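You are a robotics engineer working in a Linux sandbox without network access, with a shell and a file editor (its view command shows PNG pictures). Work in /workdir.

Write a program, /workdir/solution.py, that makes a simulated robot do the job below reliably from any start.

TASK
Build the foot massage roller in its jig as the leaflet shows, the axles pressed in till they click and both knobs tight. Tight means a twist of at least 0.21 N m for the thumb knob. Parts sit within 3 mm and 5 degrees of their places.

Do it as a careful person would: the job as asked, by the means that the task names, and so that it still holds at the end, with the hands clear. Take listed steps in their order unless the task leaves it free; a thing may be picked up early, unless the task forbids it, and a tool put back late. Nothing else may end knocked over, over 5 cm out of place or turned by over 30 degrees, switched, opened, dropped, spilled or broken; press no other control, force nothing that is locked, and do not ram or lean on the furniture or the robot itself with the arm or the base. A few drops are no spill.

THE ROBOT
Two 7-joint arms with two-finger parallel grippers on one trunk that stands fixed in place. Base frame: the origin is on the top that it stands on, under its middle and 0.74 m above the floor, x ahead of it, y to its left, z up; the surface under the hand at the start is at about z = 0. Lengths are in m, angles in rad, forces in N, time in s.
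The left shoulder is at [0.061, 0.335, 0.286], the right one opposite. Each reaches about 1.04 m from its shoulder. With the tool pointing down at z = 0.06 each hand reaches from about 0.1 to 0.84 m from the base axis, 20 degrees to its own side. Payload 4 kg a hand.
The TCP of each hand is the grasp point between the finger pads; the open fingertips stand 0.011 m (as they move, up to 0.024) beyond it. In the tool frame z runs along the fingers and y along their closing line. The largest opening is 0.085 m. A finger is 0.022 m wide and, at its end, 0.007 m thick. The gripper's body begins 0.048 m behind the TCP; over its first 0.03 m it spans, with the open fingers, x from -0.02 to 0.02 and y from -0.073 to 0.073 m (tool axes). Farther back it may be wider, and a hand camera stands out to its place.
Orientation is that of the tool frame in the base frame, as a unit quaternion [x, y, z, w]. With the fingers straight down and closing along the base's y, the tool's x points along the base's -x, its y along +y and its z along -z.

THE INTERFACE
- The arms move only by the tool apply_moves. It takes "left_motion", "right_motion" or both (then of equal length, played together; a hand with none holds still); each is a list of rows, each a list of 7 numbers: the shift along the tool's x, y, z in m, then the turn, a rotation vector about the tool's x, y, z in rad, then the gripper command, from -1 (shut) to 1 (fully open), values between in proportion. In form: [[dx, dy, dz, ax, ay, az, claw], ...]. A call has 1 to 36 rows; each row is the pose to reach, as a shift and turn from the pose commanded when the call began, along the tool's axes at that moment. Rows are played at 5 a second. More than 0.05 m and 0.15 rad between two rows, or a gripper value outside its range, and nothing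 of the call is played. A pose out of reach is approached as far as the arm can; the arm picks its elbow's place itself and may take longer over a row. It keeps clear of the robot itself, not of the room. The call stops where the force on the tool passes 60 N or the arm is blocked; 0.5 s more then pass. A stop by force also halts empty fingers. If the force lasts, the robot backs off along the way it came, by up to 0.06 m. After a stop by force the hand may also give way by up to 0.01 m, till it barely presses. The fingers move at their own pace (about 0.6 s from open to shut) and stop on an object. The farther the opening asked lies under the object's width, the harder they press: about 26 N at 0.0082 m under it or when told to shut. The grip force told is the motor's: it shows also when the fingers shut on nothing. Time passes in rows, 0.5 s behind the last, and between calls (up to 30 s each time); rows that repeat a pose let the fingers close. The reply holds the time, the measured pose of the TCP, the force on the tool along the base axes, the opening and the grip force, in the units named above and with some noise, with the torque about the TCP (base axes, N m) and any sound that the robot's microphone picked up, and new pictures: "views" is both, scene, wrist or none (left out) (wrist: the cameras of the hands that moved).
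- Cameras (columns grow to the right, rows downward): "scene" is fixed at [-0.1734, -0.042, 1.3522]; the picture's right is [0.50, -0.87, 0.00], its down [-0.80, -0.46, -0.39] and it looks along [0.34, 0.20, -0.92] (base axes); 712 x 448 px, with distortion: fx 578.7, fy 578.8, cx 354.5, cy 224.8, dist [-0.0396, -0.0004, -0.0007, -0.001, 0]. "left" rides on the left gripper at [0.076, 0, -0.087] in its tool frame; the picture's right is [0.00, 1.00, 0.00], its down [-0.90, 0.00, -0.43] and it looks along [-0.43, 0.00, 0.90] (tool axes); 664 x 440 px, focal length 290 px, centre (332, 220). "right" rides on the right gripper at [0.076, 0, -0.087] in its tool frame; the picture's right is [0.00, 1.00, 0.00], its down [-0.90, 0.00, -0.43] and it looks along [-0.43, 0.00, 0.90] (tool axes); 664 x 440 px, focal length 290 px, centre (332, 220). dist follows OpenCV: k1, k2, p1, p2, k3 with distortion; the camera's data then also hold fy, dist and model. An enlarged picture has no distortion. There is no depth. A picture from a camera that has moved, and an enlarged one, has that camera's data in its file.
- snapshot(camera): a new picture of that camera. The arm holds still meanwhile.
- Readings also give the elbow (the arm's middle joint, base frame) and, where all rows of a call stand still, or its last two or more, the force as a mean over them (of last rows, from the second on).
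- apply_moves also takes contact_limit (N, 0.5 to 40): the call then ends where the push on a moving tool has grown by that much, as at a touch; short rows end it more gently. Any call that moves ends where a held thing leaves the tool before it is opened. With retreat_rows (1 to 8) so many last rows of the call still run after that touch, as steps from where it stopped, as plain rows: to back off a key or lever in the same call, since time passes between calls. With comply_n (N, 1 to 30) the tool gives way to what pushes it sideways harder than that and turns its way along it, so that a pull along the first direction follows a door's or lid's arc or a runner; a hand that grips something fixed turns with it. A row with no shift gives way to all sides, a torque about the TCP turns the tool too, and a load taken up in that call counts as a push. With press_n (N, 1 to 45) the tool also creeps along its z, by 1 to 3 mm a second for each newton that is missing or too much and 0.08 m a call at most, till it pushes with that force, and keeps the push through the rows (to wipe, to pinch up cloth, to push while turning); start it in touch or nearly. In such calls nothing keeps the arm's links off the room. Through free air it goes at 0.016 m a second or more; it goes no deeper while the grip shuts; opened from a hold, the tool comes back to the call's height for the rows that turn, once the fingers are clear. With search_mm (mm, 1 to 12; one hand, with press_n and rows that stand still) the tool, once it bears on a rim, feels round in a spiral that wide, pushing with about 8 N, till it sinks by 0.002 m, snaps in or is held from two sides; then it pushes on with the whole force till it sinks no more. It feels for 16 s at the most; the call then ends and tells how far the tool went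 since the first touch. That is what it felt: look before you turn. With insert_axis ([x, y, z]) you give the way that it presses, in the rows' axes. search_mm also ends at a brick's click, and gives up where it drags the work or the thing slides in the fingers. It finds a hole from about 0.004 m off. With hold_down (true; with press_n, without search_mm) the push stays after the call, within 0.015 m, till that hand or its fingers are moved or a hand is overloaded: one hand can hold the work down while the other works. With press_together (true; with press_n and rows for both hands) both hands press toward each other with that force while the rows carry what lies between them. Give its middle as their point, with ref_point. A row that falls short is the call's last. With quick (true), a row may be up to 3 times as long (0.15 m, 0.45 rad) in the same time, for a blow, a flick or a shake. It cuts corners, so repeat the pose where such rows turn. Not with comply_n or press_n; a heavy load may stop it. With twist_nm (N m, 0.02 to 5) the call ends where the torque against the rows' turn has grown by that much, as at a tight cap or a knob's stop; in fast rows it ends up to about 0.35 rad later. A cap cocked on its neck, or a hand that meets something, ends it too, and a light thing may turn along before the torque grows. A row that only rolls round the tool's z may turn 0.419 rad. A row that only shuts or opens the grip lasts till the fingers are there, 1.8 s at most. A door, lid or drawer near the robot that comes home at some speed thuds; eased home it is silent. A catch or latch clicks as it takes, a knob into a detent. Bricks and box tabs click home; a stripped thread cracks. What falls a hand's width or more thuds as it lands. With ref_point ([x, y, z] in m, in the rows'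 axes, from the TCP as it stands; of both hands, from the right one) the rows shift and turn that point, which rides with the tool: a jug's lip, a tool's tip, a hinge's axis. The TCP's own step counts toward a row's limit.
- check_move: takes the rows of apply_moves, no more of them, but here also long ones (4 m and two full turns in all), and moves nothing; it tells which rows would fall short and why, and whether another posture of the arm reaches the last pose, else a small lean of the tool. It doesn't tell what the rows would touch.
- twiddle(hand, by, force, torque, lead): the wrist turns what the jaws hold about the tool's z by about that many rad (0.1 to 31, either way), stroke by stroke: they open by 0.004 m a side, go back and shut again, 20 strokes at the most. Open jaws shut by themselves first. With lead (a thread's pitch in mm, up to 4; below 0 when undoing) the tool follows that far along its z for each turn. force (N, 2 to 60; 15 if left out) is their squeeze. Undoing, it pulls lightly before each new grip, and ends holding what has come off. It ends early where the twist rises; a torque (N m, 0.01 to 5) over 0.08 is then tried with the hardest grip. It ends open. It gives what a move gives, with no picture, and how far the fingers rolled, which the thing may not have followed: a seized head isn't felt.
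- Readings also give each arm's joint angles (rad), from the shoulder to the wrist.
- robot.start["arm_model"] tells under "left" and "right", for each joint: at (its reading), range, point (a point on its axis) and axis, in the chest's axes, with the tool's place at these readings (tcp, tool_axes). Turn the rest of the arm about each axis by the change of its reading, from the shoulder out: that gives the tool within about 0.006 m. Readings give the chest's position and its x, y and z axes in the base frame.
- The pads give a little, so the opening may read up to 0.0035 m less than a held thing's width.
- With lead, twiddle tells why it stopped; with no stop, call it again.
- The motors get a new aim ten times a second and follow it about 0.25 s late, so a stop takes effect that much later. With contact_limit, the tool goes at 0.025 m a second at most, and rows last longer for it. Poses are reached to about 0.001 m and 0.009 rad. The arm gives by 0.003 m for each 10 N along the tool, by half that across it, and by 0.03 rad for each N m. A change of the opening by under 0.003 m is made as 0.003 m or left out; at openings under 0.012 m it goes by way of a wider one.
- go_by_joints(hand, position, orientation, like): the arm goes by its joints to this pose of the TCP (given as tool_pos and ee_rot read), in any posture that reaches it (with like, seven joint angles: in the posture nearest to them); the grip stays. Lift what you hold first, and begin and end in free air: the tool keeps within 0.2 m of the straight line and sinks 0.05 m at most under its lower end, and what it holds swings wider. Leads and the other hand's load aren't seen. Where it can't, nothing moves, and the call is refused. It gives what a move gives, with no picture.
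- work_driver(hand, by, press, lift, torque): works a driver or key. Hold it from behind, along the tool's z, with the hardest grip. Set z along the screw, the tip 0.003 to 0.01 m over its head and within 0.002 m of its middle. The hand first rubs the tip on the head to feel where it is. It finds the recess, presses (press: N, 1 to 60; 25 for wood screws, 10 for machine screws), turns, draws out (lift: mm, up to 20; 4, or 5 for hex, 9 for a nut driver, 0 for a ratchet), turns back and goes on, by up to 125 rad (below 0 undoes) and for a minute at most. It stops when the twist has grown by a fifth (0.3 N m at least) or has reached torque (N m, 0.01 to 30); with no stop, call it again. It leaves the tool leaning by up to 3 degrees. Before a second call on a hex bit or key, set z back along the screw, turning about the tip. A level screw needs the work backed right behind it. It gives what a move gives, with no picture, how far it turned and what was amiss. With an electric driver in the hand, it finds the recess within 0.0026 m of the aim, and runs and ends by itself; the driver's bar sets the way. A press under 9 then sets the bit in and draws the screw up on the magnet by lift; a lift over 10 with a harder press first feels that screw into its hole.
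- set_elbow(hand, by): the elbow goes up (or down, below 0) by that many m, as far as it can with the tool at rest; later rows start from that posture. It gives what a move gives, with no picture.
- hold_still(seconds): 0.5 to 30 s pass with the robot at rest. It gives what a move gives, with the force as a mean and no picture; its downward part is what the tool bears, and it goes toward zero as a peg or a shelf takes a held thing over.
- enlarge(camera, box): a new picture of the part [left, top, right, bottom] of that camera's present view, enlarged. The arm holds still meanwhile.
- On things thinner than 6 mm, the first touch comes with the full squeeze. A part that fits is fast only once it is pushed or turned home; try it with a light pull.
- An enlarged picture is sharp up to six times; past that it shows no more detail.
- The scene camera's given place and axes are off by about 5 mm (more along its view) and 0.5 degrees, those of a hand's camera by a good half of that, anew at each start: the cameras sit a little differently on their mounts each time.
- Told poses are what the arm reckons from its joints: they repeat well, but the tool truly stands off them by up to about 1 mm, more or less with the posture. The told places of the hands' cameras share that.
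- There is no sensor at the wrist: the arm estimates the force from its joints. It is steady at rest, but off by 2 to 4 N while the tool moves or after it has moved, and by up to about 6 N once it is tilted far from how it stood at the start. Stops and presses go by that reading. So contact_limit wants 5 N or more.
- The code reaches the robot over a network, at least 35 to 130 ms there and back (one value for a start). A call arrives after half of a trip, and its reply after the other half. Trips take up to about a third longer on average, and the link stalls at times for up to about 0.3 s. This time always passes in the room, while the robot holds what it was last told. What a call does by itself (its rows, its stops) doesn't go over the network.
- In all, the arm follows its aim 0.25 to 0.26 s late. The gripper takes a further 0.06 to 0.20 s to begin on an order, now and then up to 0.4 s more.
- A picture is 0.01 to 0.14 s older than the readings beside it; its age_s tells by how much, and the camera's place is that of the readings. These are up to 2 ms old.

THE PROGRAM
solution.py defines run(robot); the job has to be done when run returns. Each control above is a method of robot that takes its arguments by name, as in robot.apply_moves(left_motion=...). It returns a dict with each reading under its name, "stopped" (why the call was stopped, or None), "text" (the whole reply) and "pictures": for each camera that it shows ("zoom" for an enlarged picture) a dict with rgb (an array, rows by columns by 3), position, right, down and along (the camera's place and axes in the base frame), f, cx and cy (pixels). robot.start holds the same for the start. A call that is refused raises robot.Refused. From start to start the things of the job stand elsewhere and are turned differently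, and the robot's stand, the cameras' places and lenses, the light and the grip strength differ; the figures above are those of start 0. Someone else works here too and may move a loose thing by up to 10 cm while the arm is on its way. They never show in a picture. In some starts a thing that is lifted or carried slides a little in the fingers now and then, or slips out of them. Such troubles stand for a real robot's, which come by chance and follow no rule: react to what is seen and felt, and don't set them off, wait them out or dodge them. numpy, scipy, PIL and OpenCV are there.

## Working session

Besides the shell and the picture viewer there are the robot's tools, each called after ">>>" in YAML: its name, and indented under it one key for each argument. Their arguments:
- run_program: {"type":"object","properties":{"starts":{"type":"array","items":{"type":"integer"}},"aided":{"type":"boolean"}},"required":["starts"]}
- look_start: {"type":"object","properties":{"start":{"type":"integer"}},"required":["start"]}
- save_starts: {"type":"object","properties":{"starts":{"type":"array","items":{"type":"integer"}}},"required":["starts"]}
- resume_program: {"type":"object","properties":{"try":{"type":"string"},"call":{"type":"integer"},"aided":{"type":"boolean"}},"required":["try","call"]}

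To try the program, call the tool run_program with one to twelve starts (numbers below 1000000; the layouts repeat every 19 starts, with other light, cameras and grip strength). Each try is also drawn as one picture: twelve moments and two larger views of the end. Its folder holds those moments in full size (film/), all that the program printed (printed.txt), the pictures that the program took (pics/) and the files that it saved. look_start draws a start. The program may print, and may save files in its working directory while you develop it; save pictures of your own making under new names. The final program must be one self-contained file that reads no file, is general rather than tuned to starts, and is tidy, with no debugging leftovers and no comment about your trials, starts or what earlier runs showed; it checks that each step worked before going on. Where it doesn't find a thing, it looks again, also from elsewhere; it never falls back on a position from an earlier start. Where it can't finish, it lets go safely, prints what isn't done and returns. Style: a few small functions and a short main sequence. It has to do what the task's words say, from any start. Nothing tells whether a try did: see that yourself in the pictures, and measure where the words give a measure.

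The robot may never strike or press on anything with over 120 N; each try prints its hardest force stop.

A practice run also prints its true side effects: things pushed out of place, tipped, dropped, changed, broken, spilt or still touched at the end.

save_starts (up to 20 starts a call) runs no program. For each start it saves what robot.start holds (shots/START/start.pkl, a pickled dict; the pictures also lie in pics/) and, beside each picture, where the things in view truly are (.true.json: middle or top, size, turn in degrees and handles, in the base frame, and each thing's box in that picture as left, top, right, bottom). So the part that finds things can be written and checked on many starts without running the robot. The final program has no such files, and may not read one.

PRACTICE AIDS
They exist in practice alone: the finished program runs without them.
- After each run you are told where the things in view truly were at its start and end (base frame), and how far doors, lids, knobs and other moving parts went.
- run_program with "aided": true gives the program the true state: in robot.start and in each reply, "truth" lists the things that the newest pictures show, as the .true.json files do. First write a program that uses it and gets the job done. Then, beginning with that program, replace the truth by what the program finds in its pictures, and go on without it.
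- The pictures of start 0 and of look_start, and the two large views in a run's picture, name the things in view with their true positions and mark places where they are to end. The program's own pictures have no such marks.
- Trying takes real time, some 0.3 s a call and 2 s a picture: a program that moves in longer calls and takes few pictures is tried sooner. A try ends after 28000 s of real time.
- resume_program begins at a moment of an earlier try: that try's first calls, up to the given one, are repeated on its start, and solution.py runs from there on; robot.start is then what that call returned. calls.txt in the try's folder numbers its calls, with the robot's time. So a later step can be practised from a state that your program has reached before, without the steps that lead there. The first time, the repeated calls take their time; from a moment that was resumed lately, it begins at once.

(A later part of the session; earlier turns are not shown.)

```bash
cd /workdir; ls; ls dev; wc -l src/*.py dev/log.py; cat mk.sh; cat src/a_geom.py
```

```text
dev
mk.sh
old
pics
runs
shots
solution.py
src
start0
base.py
cal.py
cal9.pkl
cases.py
collect.py
dry.py
ed.py
lay.py
load.py
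log.py
m.png
m.py
m1.png
sheet.py
sheet_left_0.png
sheet_left_12.png
sheet_left_18.png
sheet_left_6.png
sheet_right_0.png
sheet_right_12.png
sheet_right_18.png
sheet_right_6.png
sheet_scene_0.png
sheet_scene_12.png
sheet_scene_18.png
sheet_scene_6.png
show.sh
slides.py
starts.txt
t1.py
t10.py
t11.py
t12.py
t13.py
t14.py
t15.py
t2.py
t3.py
t4.py
t5.py
t6.py
t7.py
t8.py
t9.py
x1.py
x2.py
  138 src/a_geom.py
  228 src/b_see.py
  171 src/c_hand.py
  103 src/d_plan.py
  316 src/e_job.py
   72 dev/log.py
 1028 total
cd /workdir; if [ "$1" = final ]; then cat src/*.py > solution.py; else cat src/*.py dev/log.py $1 > solution.py; fi; python -c "import solution"
"""Build the foot massage roller in its jig.

Each hand first measures the jig with its own camera. From then on all places are in the jig's frame: the origin is
on the table under the middle of the base panel, y runs along that panel and z is up. Lengths are in m.
"""
from contextlib import suppress
from dataclasses import dataclass, replace
from functools import partial

import cv2
import numpy as np
from numpy.linalg import norm
from scipy import ndimage
from scipy.optimize import least_squares
from scipy.spatial.transform import Rotation as Rot

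UP = np.array([0.0, 0.0, 1.0])

# The kit
BOARD_TOP, BASE_TOP, PANEL_REST, ROD_TOP = 0.014, 0.030, 0.042, 0.166
AXLE_HOLES = np.array([[0.011, y, 0] for y in (0.046, 0, -0.046)])
ROD_HOLES = np.array([[-0.004, y, 0] for y in (0.094, -0.094)])
PANEL_HOLES = np.vstack([AXLE_HOLES, ROD_HOLES])
AXLE_TOP, COLLAR_TOP = 0.151, 0.033
PITCH, TIGHT = 1.25, 0.38  # the rods' thread in mm, the knobs' twist in N m

# What stands fast, as upright blocks: x, y, half sizes along x and y, radius added to them, top
FIXTURES = ([(0, 0, 9, 9, 0, 0), (0.08, 0, 0.165, 0.41, 0, BOARD_TOP)]  # table, board
            + [(0, 0, 0.04, 0.127, 0, BASE_TOP), (0.055, -0.265, 0.018, 0.096, 0, BASE_TOP)]  # jig, rack
            + [(x, y, 0, 0, 0.004, ROD_TOP) for x, y, _ in ROD_HOLES]  # rods
            + [(0.145, y, 0.037, 0.006, 0, 0.026) for y in (-0.06, 0.06)]  # the loose panel's rests
            + [(x, 0.176 + 0.068 * k, 0, 0, 0.004, 0.025) for x in (-0.03, 0.05, 0.13) for k in range(4)]  # pegs
            + [(0.46 + 0.03 * k, 0, 0.2, 0.26, 0, 0.075 * (k + 1)) for k in range(4)])  # the leaning leaflet

# The robot
EYE = np.array([0.076, 0, -0.087])
FINGERTIP, WRIST, UPPER_ARM, FOREARM = 0.024, 0.31, 0.42, 0.314
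SLIDE = 0.009  # how much lower a part may hang that has slid in the fingers
CLEAR = 0.21  # a TCP at this height passes over everything on the board
HEADINGS = np.arange(24) * np.pi / 12
LEANS = np.radians([0] + [side * lean for lean in (8, 16, 24, 33, 45, 58, 74, 90, 106, 122, 135, 148) for side in (1, -1)])


class Stuck(Exception):
    """The job cannot go on."""


@dataclass(eq=False)
class Shape:
    """A kind of part. Heights run along its axis from its middle; an axle's middle is that of its collar."""
    name: str
    foot: float
    top: float
    width: float
    hold: float  # the height at which the fingers take it
    rings: list  # (height, radius) of the circles whose hull is its wooden or brass outline


def mirrored(*rings):
    return [(side * height, radius) for height, radius in rings for side in (1, -1)]


STUDDED = Shape("studded roller", 0.0177, 0.0177, 0.036, 0, mirrored((0.0177, 0.0138), (0.0144, 0.0168), (0.0094, 0.0182)))
RIBBED = Shape("ribbed roller", 0.0133, 0.0133, 0.036, 0, mirrored((0.0133, 0.0135), (0.0085, 0.018)))
KNOB = Shape("knob", 0.011, 0.011, 0.03, 0, [(0.0073, 0.0134), (0.002, 0.0144), (-0.0113, 0.0142)])
SLEEVE = Shape("sleeve", 0.055, 0.055, 0.02, 0.03, mirrored((0.055, 0.0095)))
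AXLE = Shape("axle", 0.0125, 0.1195, 0.01, 0.062, mirrored((0.0012, 0.008)))
PANEL = Shape("panel", 0.008, 0.008, 0.052, -0.005, [])


@dataclass(eq=False)
class Part:
    shape: Shape
    middle: np.ndarray
    frame: Rot = Rot.identity()
    pale: bool = False

    @property
    def axis(self):
        return self.frame.apply(UP)

    def ends(self):
        return self.middle - self.axis * self.shape.foot, self.middle + self.axis * self.shape.top

    def blocks(self):
        """Upright round blocks, like those of the fixtures, that cover the part."""
        radius, (a, b) = self.shape.width / 2, self.ends()
        if self.shape is PANEL:
            a, b = b + self.frame.apply([[0, -0.092, 0], [0, 0.092, 0]])
        top = max(a[2], b[2]) + norm(self.axis[:2]) * radius
        n = 1 + int(norm((a - b)[:2]) / radius)
        return [(*(a + (b - a) * (k + 0.5) / n)[:2], 0, 0, radius, top) for k in range(n)]


# ---------------------------------------------------------------- geometry

def unit(v):
    return v / np.maximum(norm(v, axis=-1, keepdims=True), 1e-12)


def wrap(angle):
    return (angle + np.pi) % (2 * np.pi) - np.pi


def bearing(v):
    return np.arctan2(v[..., 1], v[..., 0])


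def corner(a, b, c):
    """A triangle's angle between its sides a and b."""
    return np.arccos(np.clip((a ** 2 + b ** 2 - c ** 2) / (2 * a * b), -1, 1))


def swing(a, b):
    """The shortest turn that takes direction a to b."""
    c = np.cross(a, b)
    return Rot.from_rotvec(unit(c) * np.arctan2(norm(c), a @ b))


def along(axis):
    """A frame with its z on this axis and its y level."""
    return Rot.from_euler("ZY", [np.arctan2(axis[1], axis[0]), np.arctan2(norm(axis[:2]), axis[2])])


def tool(heading, lean=0.0):
    """The tool pointing down with its camera toward heading, and the wrist leaning that way."""
    return Rot.from_euler("ZYX", np.stack(np.broadcast_arrays(heading, lean, np.pi), axis=-1))


def at_height(p, z):
    return np.array([p[0], p[1], z])


def laid(pose, points, z):
    """Points of a flat thing that lies at (x, y, yaw) and this height."""
    return Rot.from_euler("z", pose[2]).apply(points) + at_height(pose, z)
```

```bash
cd /workdir; cat src/b_see.py
```

```text
# ---------------------------------------------------------------- seeing

class View:
    """A picture of a hand's camera, placed by what that hand knows of its camera's mount and of the jig."""

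    def __init__(self, picture, mount, jig=np.zeros(3), gain=None):
        self.picture, self.rgb, self.f = picture, picture["rgb"], picture["f"]
        axes = np.column_stack([picture[k] for k in ("right", "down", "along")])
        back, sag = Rot.from_euler("z", -jig[2]), at_height(mount[6:], 0)
        self.eye = back.apply(picture["position"] + axes @ mount[:3] + np.cross(UP, sag) * EYE[2] - at_height(jig, 0))
        self.axes = (back * Rot.from_rotvec(sag)).as_matrix() @ axes @ Rot.from_rotvec(mount[3:6]).as_matrix()
        self.middle = np.array([picture["cx"], picture["cy"]]) - 0.5
        self.size = np.array(self.rgb.shape[1::-1])
        if gain is not None:
            self.find_wood(gain)

    def find_wood(self, gain):
        """Map the hues and the wood or brass. Seen at a slant, glossy wood looks grey, and needs a wider map."""
        log = np.log(cv2.GaussianBlur((self.rgb * gain).astype(np.float32), (0, 0), 0.8) + 4)
        self.red, yellow = log[..., 0] - log[..., 1], log[..., 1] - log[..., 2]
        self.pale = yellow - 1.4 * self.red
        self.wood = self.depth_in((self.red > -0.06) & (self.red + yellow > 0.14))
        self.wood_or_grey = self.depth_in(self.red > -0.06)

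    def depth_in(self, mask):
        """By how many pixels each pixel lies inside the mask's edge, with small holes filled."""
        mask = cv2.medianBlur(mask.astype(np.uint8), 3)
        _, labels, stats, _ = cv2.connectedComponentsWithStats(1 - mask)
        mask[stats[labels, cv2.CC_STAT_AREA] < (0.015 * self.f / self.eye[2]) ** 2] = 1
        inside, outside = (cv2.distanceTransform(m, cv2.DIST_L2, 5).clip(0, 999) for m in (mask, 1 - mask))
        return cv2.GaussianBlur(inside - outside + 0.5 - mask, (0, 0), 1)

    def pixels(self, points):
        d = (points - self.eye) @ self.axes
        return d[..., :2] / np.maximum(d[..., 2:], 1e-3) * self.f + self.middle

    def on_level(self, pixels, z):
        rays = (pixels - self.middle) / self.f @ self.axes[:, :2].T + self.axes[:, 2]
        return self.eye + rays * (z - self.eye[2]) / np.minimum(rays[..., 2:], -1e-3)

    def shows(self, points):
        """Whether the points are in the picture and not behind the open fingers."""
        u = self.pixels(points)
        right, down = np.moveaxis((u - self.middle) / self.f, -1, 0)
        return np.all((u > 5) & (u < self.size - 6), axis=-1) & ((down < 0.14) | (abs(right) < 0.28) & (down < 0.55))

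    def is_wood(self, point):
        return self.sample(self.wood, point) > 0.005 * self.f / norm(point - self.eye) and self.sample(self.red, point) > 0.1

    def sample(self, image, points):
        u = self.pixels(points)
        return ndimage.map_coordinates(image, [u[..., 1], u[..., 0]], order=1, mode="nearest")


def dark_spots(view):
    """The pixels of what looks like holes in a panel."""
    red = cv2.GaussianBlur(view.rgb[..., 0].astype(np.float32), (0, 0), 0.6) + 1
    k = int(view.f * 0.02 / view.eye[2]) | 1
    around = cv2.morphologyEx(red, cv2.MORPH_CLOSE, cv2.getStructuringElement(cv2.MORPH_ELLIPSE, (k, k)))
    weight = np.clip((0.8 - red / around) / 0.4, 0, 1)
    labels, n = ndimage.label(ndimage.binary_dilation(weight > 0.5))
    area = ndimage.sum(weight, labels, range(1, n + 1)) / k ** 2
    keep = 1 + np.flatnonzero((area > 0.06) & (area < 0.9))
    return np.array(ndimage.center_of_mass(weight, labels, keep)).reshape(-1, 2)[:, ::-1]


def hole_rows(view, z):
    """The (x, y, yaw) of each panel whose top is at this height, with its number of empty rod holes."""
    points = view.on_level(dark_spots(view), z)
    rows = []
    for a, b in zip(*np.nonzero(abs(norm(points[:, None] - points, axis=2) - 0.092) < 0.007)):
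        yaw = bearing(points[a] - points[b]) - np.pi / 2
        pose = at_height((points[a] + points[b]) / 2 - laid([0, 0, yaw], AXLE_HOLES[1], 0), wrap(yaw))
        miss = norm(laid(pose, PANEL_HOLES, z)[:, None] - points, axis=2).min(1)
        between = laid(pose, AXLE_HOLES / 2 - [0.01, 0, 0], z)
        red, blue = (view.sample(view.rgb[..., k], between) for k in (0, 2))
        if miss[1] < 0.002 and np.all(red > 1.3 * blue):
            rows.append((pose, np.sum(miss[3:] < 0.008)))
    return sorted(rows, key=lambda row: row[0][0])


def hole_misses(view, spots, holes):
    d = view.pixels(holes)[:, None] - spots
    return d[range(len(d)), norm(d, axis=2).argmin(1)].ravel()


def fit_holes(misses, x):
    """The x with the least misses in pixels, and their typical size."""
    for scale in (6, 2, 0.5):
        fit = least_squares(misses, x, loss="cauchy", f_scale=scale, x_scale=0.003)
        x = fit.x
    return x, np.percentile(abs(fit.fun), 75)


def fit_mount(views, jig, panel):
    """Fit the camera's mount (shift, turn, the wrist's sag: 8 numbers), the jig (3) and the loose panel (3)."""
    spots = [dark_spots(view) for view in views]

    def misses(x):
        holes = np.vstack([laid(x[8:11], AXLE_HOLES, BASE_TOP), laid(x[11:], PANEL_HOLES, PANEL_REST)])
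        seen = [hole_misses(View(view.picture, x[:8]), s, holes) for view, s in zip(views, spots)]
        return np.concatenate([x[:3] * 30, x[3:8] * 20, *seen])

    return fit_holes(misses, np.r_[np.zeros(8), jig, panel])


def outline(shape, middle, axis, eye):
    """Evenly spaced points on the part's outline as seen from eye."""
    height, radius = np.array(shape.rings).T
    ray, turn = unit(middle - eye), np.linspace(0, 2 * np.pi, 33)[:, None]
    side = unit(np.array([-ray[2], 0, ray[0]]))
    normals = np.cos(turn) * side + np.sin(turn) * np.cross(ray, side) - ray * radius.max() / norm(middle - eye)
    across = normals - np.outer(normals @ axis, axis)
    k = np.argmax(np.outer(normals @ axis, height) + np.outer(norm(across, axis=1), radius), axis=1)
    corners = middle + np.outer(height[k], axis) + unit(across) * radius[k, None]
    run = np.r_[0, np.cumsum(norm(np.diff(corners, axis=0), axis=1))]
    return np.column_stack([np.interp(np.arange(96) / 96 * run[-1], run, c) for c in corners.T])


def outline_misses(views, shape, middle, axis):
    """By how many mm the outline's points lie inside the wood, for each view."""
    return np.array([view.sample(view.wood_or_grey if shape is SLEEVE else view.wood, outline(shape, middle, axis, view.eye))
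                     * 1000 * ((middle - view.eye) @ view.axes[:, 2]) / view.f for view in views])


def fit_outline(views, part, freedoms=np.eye(6)):
    """Move the part till its outline lies on the wood's edge. A freedom is a shift of its middle and of its axis."""
    start, moves = np.r_[part.middle, part.axis], freedoms * np.repeat([0.001, 0.05], 3)

    def misses(x):
        pose = start + x @ moves
        return outline_misses(views, part.shape, pose[:3], unit(pose[3:])).ravel()

    x, steps = np.zeros(len(moves)), np.eye(len(moves))
    for scale in (8, 6, 4, 3, 2, 2, 2, 2):
        miss = misses(x)
        slope = np.column_stack([misses(x + 0.3 * step) - miss for step in steps]) / 0.3
        weighted = slope.T / (1 + (miss / scale) ** 2) ** 2
        x -= np.linalg.solve(weighted @ slope + 0.5 * steps, weighted @ miss)
    pose = start + x @ moves
    return replace(part, middle=pose[:3], frame=along(pose[3:]))


def wood_spots(views, centre):
    """The places near centre where the views agree that something wooden stands out from the table."""
    steps = np.arange(-0.28, 0.28, 0.002)
    grid = centre + np.stack(np.meshgrid(steps, steps, 0.019, indexing="ij"), -1)[:, :, 0]
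    sight = np.array([view.shows(grid) for view in views])
    wood = np.array([view.sample(view.wood, grid) > -2 for view in views]) & sight
    ground = np.any([view.sample(view.red, grid) < -0.08 for view in views] & sight & ~wood, axis=0)
    solid = (wood.sum(0) >= np.maximum(2, 0.5 * sight.sum(0))) & ~ground
    thick = ndimage.gaussian_filter(ndimage.distance_transform_edt(solid), 1) * 0.002
    on_table = ndimage.uniform_filter(1.0 * ground, 35) > 0.25
    spots = grid[(thick == ndimage.maximum_filter(thick, 11)) & (thick > 0.0055) & on_table]
    spots = spots[np.all(abs(spots - centre) < [0.21, 0.17, 1], axis=1)]
    return [spot for k, spot in enumerate(spots) if np.all(norm(spots[:k] - spot, axis=1) > 0.02)]


def misfit(views, part):
    """How badly the part explains the views, in about mm of outline."""
    miss = outline_misses(views, part.shape, part.middle, part.axis)
    cost, on_edge = abs(miss.clip(-3, 2)).mean(), abs(miss) < 2.5
    if on_edge.mean() < 0.35 or not 0 < part.middle[2] < 0.085:
        return np.inf
    if part.shape is not STUDDED:
        ripple = np.median(abs(miss - ndimage.gaussian_filter1d(miss, 2, mode="wrap"))[on_edge])
        cost += 3 * max(ripple - 0.15, 0)
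    if part.shape is KNOB:
        insert = part.middle + part.frame.apply([[x, y, -KNOB.foot] for x in (-0.004, 0.004) for y in (-0.004, 0.004)])
        for view in views:
            facing = unit(part.middle - view.eye) @ part.axis > 0.3
            brass = np.mean(view.sample(view.pale, insert if facing else face(view, part)) > 0.25)
            cost += (1 - brass if facing else min(4 * brass, 1)) / len(views)
    return cost


def face(view, part):
    """Points that the view sees well inside the part's outline."""
    rim = outline(part.shape, part.middle, part.axis, view.eye)
    return part.middle + (rim - part.middle) * np.resize([0.3, 0.55, 0.8], (len(rim), 1))


def identify(views, spot):
    """The part that these close views show at the spot, or None."""
    axes = [UP, -UP] + [laid([0, 0, turn], [1, 0, 0], 0) for turn in np.arange(8) * np.pi / 4]
    guesses = [Part(AXLE, at_height(spot, BASE_TOP))]
    guesses += [Part(shape, at_height(spot, 0.008 + (shape.foot if axis[2] else shape.width / 2)), along(axis))
                for shape in (STUDDED, RIBBED, SLEEVE, KNOB) for axis in (axes if shape is KNOB else axes[1:6])]
    part = min((fit_outline(views, guess) for guess in guesses), key=lambda fit: misfit(views, fit))
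    if misfit(views, part) > 1.35:
        return None
    part.pale = part.shape in (STUDDED, RIBBED) and np.median([v.sample(v.pale, face(v, part)) for v in views]) > 0.03
    return replace(part, frame=along(UP)) if part.shape is AXLE else at_rest(part)


def at_rest(part):
    """A part that nearly stands or lies on the table or the board, made to do so exactly."""
    shape, axis = part.shape, part.axis if part.shape is KNOB or part.axis[2] > 0 else -part.axis
    for exact, height in ((axis * UP, shape.foot), (axis * [1, 1, 0], 0.475 * shape.width)):
        for z in (height, height + BOARD_TOP):
            if norm(exact) > 0.985 and abs(part.middle[2] - z) < 0.004:
                return replace(part, middle=at_height(part.middle, z), frame=along(exact + 0.0))
    return replace(part, frame=along(axis))


def find_panel(views):
    """The loose panel, by its five holes, or None."""
    for pose in [pose for view in views for pose, rod_holes in hole_rows(view, PANEL_REST) if rod_holes == 2]:
        seen = [(view, dark_spots(view)) for view in views if view.shows(at_height(pose, PANEL_REST))]

        def misses(x):
            holes = Rot.from_euler("xyz", x[3:]).apply(PANEL_HOLES + PANEL.top * UP) + x[:3]
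            return np.concatenate([x[3:5] * 20, *(hole_misses(view, spots, holes) for view, spots in seen)])

        x, miss = fit_holes(misses, np.r_[pose[:2], PANEL_REST - PANEL.top, 0, 0, pose[2]])
        if seen and miss < 0.8 and 0 < x[2] < 0.06:
            return Part(PANEL, x[:3], Rot.from_euler("xyz", x[3:]))
    return None


def find_again(view, part):
    """The part as this view shows it, or None if it is no longer at its place."""
    seen = find_panel([view]) if part.shape is PANEL else fit_outline([view], part, np.eye(6)[:2])
    if seen and norm(seen.middle - part.middle) < 0.007 and (part.shape is PANEL or misfit([view], seen) < 1.6):
        return replace(seen, middle=(seen.middle + part.middle) / 2)
    return None
```

```bash
cd /workdir; cat src/c_hand.py src/d_plan.py
```

```text
# ---------------------------------------------------------------- one arm

class Hand:
    def __init__(self, robot, side):
        self.robot, self.side, self.sign = robot, side, 1 if side == "left" else -1
        self.mount, self.jig, self.gain, self.width = np.zeros(8), np.zeros(3), None, 0.085
        self.clicks, self.barred = 0, []
        self.read(robot.start)

    def read(self, reply):
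        back, origin = Rot.from_euler("z", -self.jig[2]), at_height(self.jig, 0)
        self.reply, self.gap, joints = reply, reply[self.side + "_finger_gap"], reply[self.side + "_joint angles"]
        self.shoulder, self.other_shoulder = back.apply([[0.06, y * self.sign, 0.286] for y in (0.33, -0.33)] - origin)
        self.pos = back.apply(reply[self.side + "_tool_pos"] - origin)
        self.rot = back * Rot.from_quat(reply[self.side + "_ee_rot"])
        self.twist, self.roll = joints[2], -self.sign * joints[6]
        self.clicks += "snap" in reply["text"] or "click" in reply["text"]
        self.parked = False
        return reply

    def rows(self, poses):
        back, claw = self.rot.inv(), self.width / 0.0425 - 1
        rows = [np.r_[back.apply(pos - self.pos), (back * rot).as_rotvec(), claw].tolist() for pos, rot in poses]
        return {self.side + "_motion": rows}

    def play(self, poses, **options):
        """Go through the poses; False if the move was stopped or fell short."""
        for batch in (poses[k:k + 36] for k in range(0, len(poses), 36)):
            if self.read(self.robot.apply_moves(**self.rows(batch), **options))["stopped"] or norm(self.pos - batch[-1][0]) > 0.02:
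                return False
        return True

    def could_play(self, poses):
        return "fall short" not in self.robot.check_move(**self.rows(poses))["text"]

    def posture(self, pos, rot):
        """With the elbow up: the way from shoulder to wrist, the wrist's bend and its roll."""
        out = pos - WRIST * rot.apply(UP) - self.shoulder
        dip = corner(FOREARM, norm(out, axis=-1, keepdims=True), UPPER_ARM)
        forearm = (rot.inv() * Rot.from_rotvec(unit(np.cross(UP, out)) * dip)).apply(unit(out))
        return out, np.arccos(forearm[..., 2].clip(-1, 1)), bearing(forearm)

    def strain(self, pos, rot):
        """A cost for each pose that passes 20 where the arm is at a limit or was barred before."""
        out, bend, roll = self.posture(pos, rot)
        reach, ahead = norm(out, axis=-1), np.sum(out * unit((pos - self.shoulder) * [1, 1, 0]), axis=-1)
        margins = [reach - 0.245, 0.725 - reach, ahead - 0.1, (2.04 - bend) / 5, (bend - 0.25) / 5, (2.95 - abs(roll)) / 12]
        margins += [norm((point - self.other_shoulder)[..., :2], axis=-1) - 0.15 for point in (pos, self.shoulder + out)]
        barred = sum((norm(pos - p, axis=-1) < 0.04) * (2 + 20 * ((rot * r.inv()).magnitude() < 0.35)) for p, r in self.barred)
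        return 20 * np.exp(-np.min(margins, axis=0) / 0.008) + 0.2 * abs(roll) + barred

    def polar(self, pos, rot, roll=None):
        """A pose as bearing and distance from the shoulder, height, heading (unwound like the last joint) and lean."""
        lean, out = swing(-UP, rot.apply(UP)), pos - self.shoulder
        wrist, _, usual_roll = self.posture(pos, rot)
        near = bearing(wrist) + (usual_roll if roll is None else roll)
        heading = near + wrap(bearing((lean.inv() * rot).apply([1, 0, 0])) - near)
        return np.r_[bearing(out), norm(out[:2]), pos[2], heading, lean.as_rotvec()]

    def route(self, pos, rot):
        """The way round the shoulder to a pose, kept off the leaflet and rolling the way that the last joint can go."""
        a, b = self.polar(self.pos, self.rot, self.roll), self.polar(pos, rot)
        d, bound = b - a, [max(self.pos[0], pos[0], self.shoulder[0] + 0.3), np.inf, np.inf]
        n = 1 + int(max(norm(d[:3] * [max(a[1], b[1]), 1, 1]) / 0.045, (abs(d[3]) + norm(d[4:])) / 0.14))
        return [(np.minimum(laid([*self.shoulder[:2], v[0]], [v[1], 0, 0], v[2]), bound), Rot.from_rotvec(v[4:]) * tool(v[3]))
                for v in np.linspace(a, b, n + 1)[1:]]

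    def travel(self, pos, rot):
        return self.play(self.route(pos, rot))

    def untwist(self):
        """Bring the elbow back up where the upper arm has wound itself round."""
        if abs(self.twist) > 0.6:
            self.rise(CLEAR + 0.05)
            out, bend, roll = self.posture(self.pos, self.rot)
            like = [-self.sign * bearing(out), np.arccos(unit(out)[2]) - corner(UPPER_ARM, norm(out), FOREARM), 0,
                    np.pi - corner(UPPER_ARM, FOREARM, norm(out)), 0, bend, -self.sign * roll]
            with suppress(self.robot.Refused):
                self.read(self.robot.go_by_joints(hand=self.side, position=self.reply[self.side + "_tool_pos"],
                                                  orientation=self.reply[self.side + "_ee_rot"], like=np.array(like).tolist()))

    def go_empty(self, pos, rot):
        self.rise()
        self.untwist()
        if self.pos[2] < CLEAR - 0.015:
            raise Stuck("an arm cannot rise")
        return self.travel(pos, rot)

    def line(self, pos, rot, step=0.03, **options):
        turn = (self.rot.inv() * rot).as_rotvec()
        n = 1 + int(max(norm(pos - self.pos) / step, norm(turn) / 0.14))
        return self.play([(self.pos + (pos - self.pos) * t, self.rot * Rot.from_rotvec(turn * t))
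                          for t in np.arange(1, n + 1) / n], **options)

    def settle(self, pos, rot, drop=0.0):
        """Correct the pose till the point that far below the TCP stands right."""
        point = rot.inv().apply(-drop * UP)
        for _ in range(5):
            miss = pos + rot.apply(point) - self.pos - self.rot.apply(point)
            if norm(miss * [1, 1, 0.4]) < 0.0006:
                break
            self.line(self.pos + 0.7 * miss, self.rot)

    def grip(self, width):
        self.width = width
        self.play([(self.pos, self.rot)] * 2)

    def sink(self, z):
        self.line(at_height(self.pos, z), self.rot, 0.004, contact_limit=8)

    def press(self, force, rows, **options):
        self.play([(self.pos, self.rot)] * rows, press_n=force, insert_axis=self.rot.inv().apply(-UP).tolist(), **options)

    def holds(self, shape):
        return abs(self.gap - shape.width + 0.001) < 0.004

    def above(self, pos, z):
        """The place over pos at height z, kept off the arm's own base."""
        out = (pos - self.shoulder) * [1, 1, 0]
        return at_height(self.shoulder, z) + unit(out) * np.maximum(norm(out, axis=-1, keepdims=True), 0.15)

    def rise(self, z=CLEAR):
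        return self.pos[2] > z - 0.003 or self.line(self.above(self.pos, z), self.rot)

    def park(self):
        self.go_empty(self.shoulder + [0.2, 0.36 * self.sign, 0.06], tool(self.sign + np.clip(self.roll, -2, 2)))
        self.parked = True

    def look_from(self, eye, target):
        """Bring the camera to eye, or as near as the arm lets it, and take a view of the target."""
        out = eye - self.shoulder
        eye = laid([*self.shoulder[:2], bearing(out)], [np.clip(norm(out[:2]), 0.18, 0.55), 0, 0], eye[2])
        rots = Rot.concatenate([swing(rot.apply([-0.2, 0, 0.98]), unit(target - eye)) * rot for rot in tool(HEADINGS)])
        places = eye - rots.apply(EYE)
        turns = np.array([self.polar(*pose)[3] for pose in zip(places, rots)]) - self.polar(self.pos, self.rot, self.roll)[3]
        k = np.argmin(self.strain(places, rots) + 0.3 * abs(turns))
        self.rise()
        self.width = 0.085
        self.go_empty(places[k], rots[k])
        return self.look()

    def look(self):
        picture = self.robot.snapshot(camera=self.side)["pictures"][self.side]
        return View(picture, self.mount, self.jig, self.gain)

    def look_closely(self, wide, point, span):
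        """Enlarge the present wide view to about span round the point."""
        share = span * wide.f / ((point - wide.eye) @ wide.axes[:, 2]) / wide.size[1]
        half = wide.size / 2 * np.clip(share, 1 / 6, 0.9)
        middle = np.clip(wide.pixels(point), half, wide.size - half)
        reply = self.robot.enlarge(camera=self.side, box=[int(v) for v in (*(middle - half), *(middle + half))])
        return View(reply["pictures"]["zoom"], self.mount, self.jig, self.gain)

    def calibrate(self, jig, panel):
        """Measure the camera's mount, its colours and the jig from four sides; returns the panel's (x, y, yaw)."""
        out, way, views = at_height((jig + panel) / 2, 0) - self.shoulder, np.copysign(1, self.roll), []
        for roll, z, aside in ((2.4, 0.22, 0), (0.8, 0.32, 0.1), (-0.8, 0.22, 0), (-2.4, 0.32, -0.1)):
            distance = np.clip(norm(out[:2]), 0.25, 0.79 - 0.6 * z)
            self.go_empty(laid([*self.shoulder[:2], bearing(out)], [distance, way * aside, 0], z), tool(bearing(out) + way * roll))
            self.play([(self.pos, self.rot)])
            views.append(self.look())
        x, miss = fit_mount(views, jig, panel)
        if miss > 0.6:
            return None
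        board = laid(x[8:11], np.linspace([0.075, -0.12, 0], [0.075, 0.12, 0], 30), BOARD_TOP)
        blue = np.array([np.median(np.hstack([v.sample(v.rgb[..., k], board[v.shows(board)]) for v in views])) for k in range(3)])
        self.mount, self.jig, self.gain = x[:8], x[8:11], [0.86, 1, 1.08] * (blue[1] / blue)
        self.read(self.reply)
        return x[11:]


# ---------------------------------------------------------------- planning

def gripper_balls(width):
    """Balls (x, y, z, radius) that fill the gripper at this opening, in the tool's axes."""
    pad = width / 2
    tip = np.sqrt(0.057 ** 2 - (pad - 0.005) ** 2) - 0.0325
    finger = [(0.008, pad + 0.0035, tip - 0.0035, 0.0035), (0.007, pad + 0.005, tip - 0.017, 0.005),
              (0.005, pad + 0.01, tip - 0.033, 0.009), (0.012, pad + 0.005, tip - 0.05, 0.008),
              (0.004, pad + 0.021, tip - 0.052, 0.011), (0.006, 0.058, -0.075, 0.014), (0.008, 0.018, -0.078, 0.02)]
    balls = [(a * x, b * y, z, r) for x, y, z, r in finger for a in (1, -1) for b in (1, -1)]
    return np.array(balls + [(0.08, 0, -0.1, 0.032)] + [(0, 0, -z, 0.047) for z in (0.125, 0.18, 0.24, WRIST)])


def distances(points, blocks):
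    """From each point to each block."""
    off = abs(points[..., None, :2] - blocks[:, :2]) - blocks[:, 2:4]
    aside = norm(np.maximum(off, 0), axis=-1) + np.minimum(off.max(-1), 0) - blocks[:, 4]
    return np.maximum(aside, points[..., None, 2] - blocks[:, 5])


def grasps(part):
    """The tool's poses on a part: places and quaternions, by the way it is held and by turns that keep that hold."""
    lean, heading = np.meshgrid(LEANS, HEADINGS, indexing="ij")
    if part.shape is PANEL:
        lean, heading = np.zeros((2, 1)), np.array([[0.5], [-0.5]]) * np.pi
    rots = part.frame * tool(heading.ravel(), lean.ravel())
    depth = 0.0165 + 0.0065 * abs(np.sin(2 * lean)) + 0.0045 * abs(np.sin(lean)) * (part.shape is AXLE)
    places = part.middle + part.axis * part.shape.hold - rots.apply(UP) * depth.reshape(-1, 1)
    return np.hstack([places, rots.as_quat()]).reshape(*lean.shape, 7)


def carry_height(shape):
    return CLEAR + shape.foot + shape.hold


def grasp_costs(hands, part, width, blocks):
    """The cost of each hand in each grasp: infinite where it is out of reach or the gripper has no room."""
    poses = grasps(part)
    flat = poses.reshape(-1, 7)
    axes, costs = Rot.from_quat(flat[:, 3:]).as_matrix(), np.full((len(hands), len(flat)), np.inf)
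    usable = (axes[:, 2, 2] < -0.48) & (abs(axes[:, 2, 1]) < 0.3)
    if usable.any():
        places, axes, balls = flat[usable, :3], axes[usable], gripper_balls(width)
        near = blocks[distances(at_height(part.middle, 0), blocks) < 0.15 + blocks[:, 5]]
        room = (distances(places[:, None] + balls[:, :3] @ axes.mT, near) - balls[:, 3:]).min(1)
        tight, rots = 20 * np.exp(-room.clip(-0.01) / 0.0015).sum(1), Rot.from_matrix(axes)
        cost = tight + [np.maximum(hand.strain(places, rots), hand.strain(hand.above(places, carry_height(part.shape)), rots))
                        for hand in hands]
        costs[:, usable] = np.where(cost < 20, cost, np.inf) + 4 * norm(axes[:, :2, 2], axis=1) + 10 * abs(axes[:, 2, 1])
    return costs.reshape(len(hands), *poses.shape[:2])


def resting_places(shape, blocks):
    """Free places on the board where a part can be stood or laid to be taken anew."""
    spots = [np.array([x, y, BOARD_TOP]) for x in (0.01, 0.09, 0.18) for y in np.arange(-5, 6) * 0.0695]
    standing = [Part(shape, spot + shape.foot * UP) for spot in spots]
    frames = [tool(turn, -np.pi / 2) for turn in HEADINGS[::6]]
    lying = [Part(shape, spot + max(shape.width / 2, 0.007) * UP - frame.apply(UP) * shape.hold, frame)
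             for spot in spots for frame in frames]
    places = [] if shape is PANEL else lying if shape is AXLE else standing + lying
    return [place for place in places if np.all(abs(np.array(place.ends()) - [0.08, 0, 0]) < [0.15, 0.39, 1])
            and distances(np.linspace(*place.ends(), 5) * [1, 1, 0], blocks[blocks[:, 5] > BOARD_TOP]).min() > 0.032]


@dataclass
class Move:
    """One carry. A grasp is the hold's index and the turn's index into grasps()."""
    hand: Hand
    part: Part
    source: tuple  # (the part by the end that is to be up, grasp)
    target: tuple  # (where it goes, grasp)
    refuge: tuple  # (where it can be put down if it doesn't go in, grasp)


def plan(hands, parts, goal, blocks):
    """The first carry of the cheapest way to bring one of the parts to goal (None: to any resting place)."""
    shape = parts[0].shape
    ends = (1, -1) if shape in (STUDDED, RIBBED, SLEEVE) else (1,)
    sources = [(part, part if end > 0 else replace(part, frame=along(-part.axis))) for part in parts for end in ends]
    nodes = sources + [(None, place) for place in resting_places(shape, blocks(None)) + [goal] * bool(goal)]
    cost = np.array([grasp_costs(hands, place, shape.width + (0.016 if own else 0.008), blocks(own))
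                     for own, place in nodes])
    if goal and shape is KNOB:
        cost[-1, :, 1:] = np.inf
    best, n, middles = cost.min(-1), len(sources), np.array([place.middle for _, place in nodes])
    both = best[:, None] + best[n:] + 4 + 4 * norm(middles[:, None] - middles[n:], axis=2)[..., None, None]
    step, to_go = both.min((2, 3)), np.array([np.inf if goal and place is not goal else 0 for _, place in nodes[n:]])
    for _ in range(3):
        to_go = np.minimum(to_go, (step[n:] + to_go).min(1, initial=np.inf))
    total = both[:n] + to_go[:, None, None] + [[1.5 * hand.parked] for hand in hands]
    if not np.isfinite(total).any():
        return None
    a, b, hand, hold = np.unravel_index(total.argmin(), total.shape)
    refuges = [k for k in range(n, len(nodes) - 1) if np.isfinite(best[k, hand, hold])]
    c = min(refuges, key=lambda k: best[k, hand, hold] + to_go[k - n], default=a)
    return Move(hands[hand], nodes[a][0], *((nodes[k][1], (hold, cost[k, hand, hold].argmin())) for k in (a, b + n, c)))


def tool_pose(part, grasp):
    pose = grasps(part)[grasp]
    return pose[:3], Rot.from_quat(pose[3:])
```

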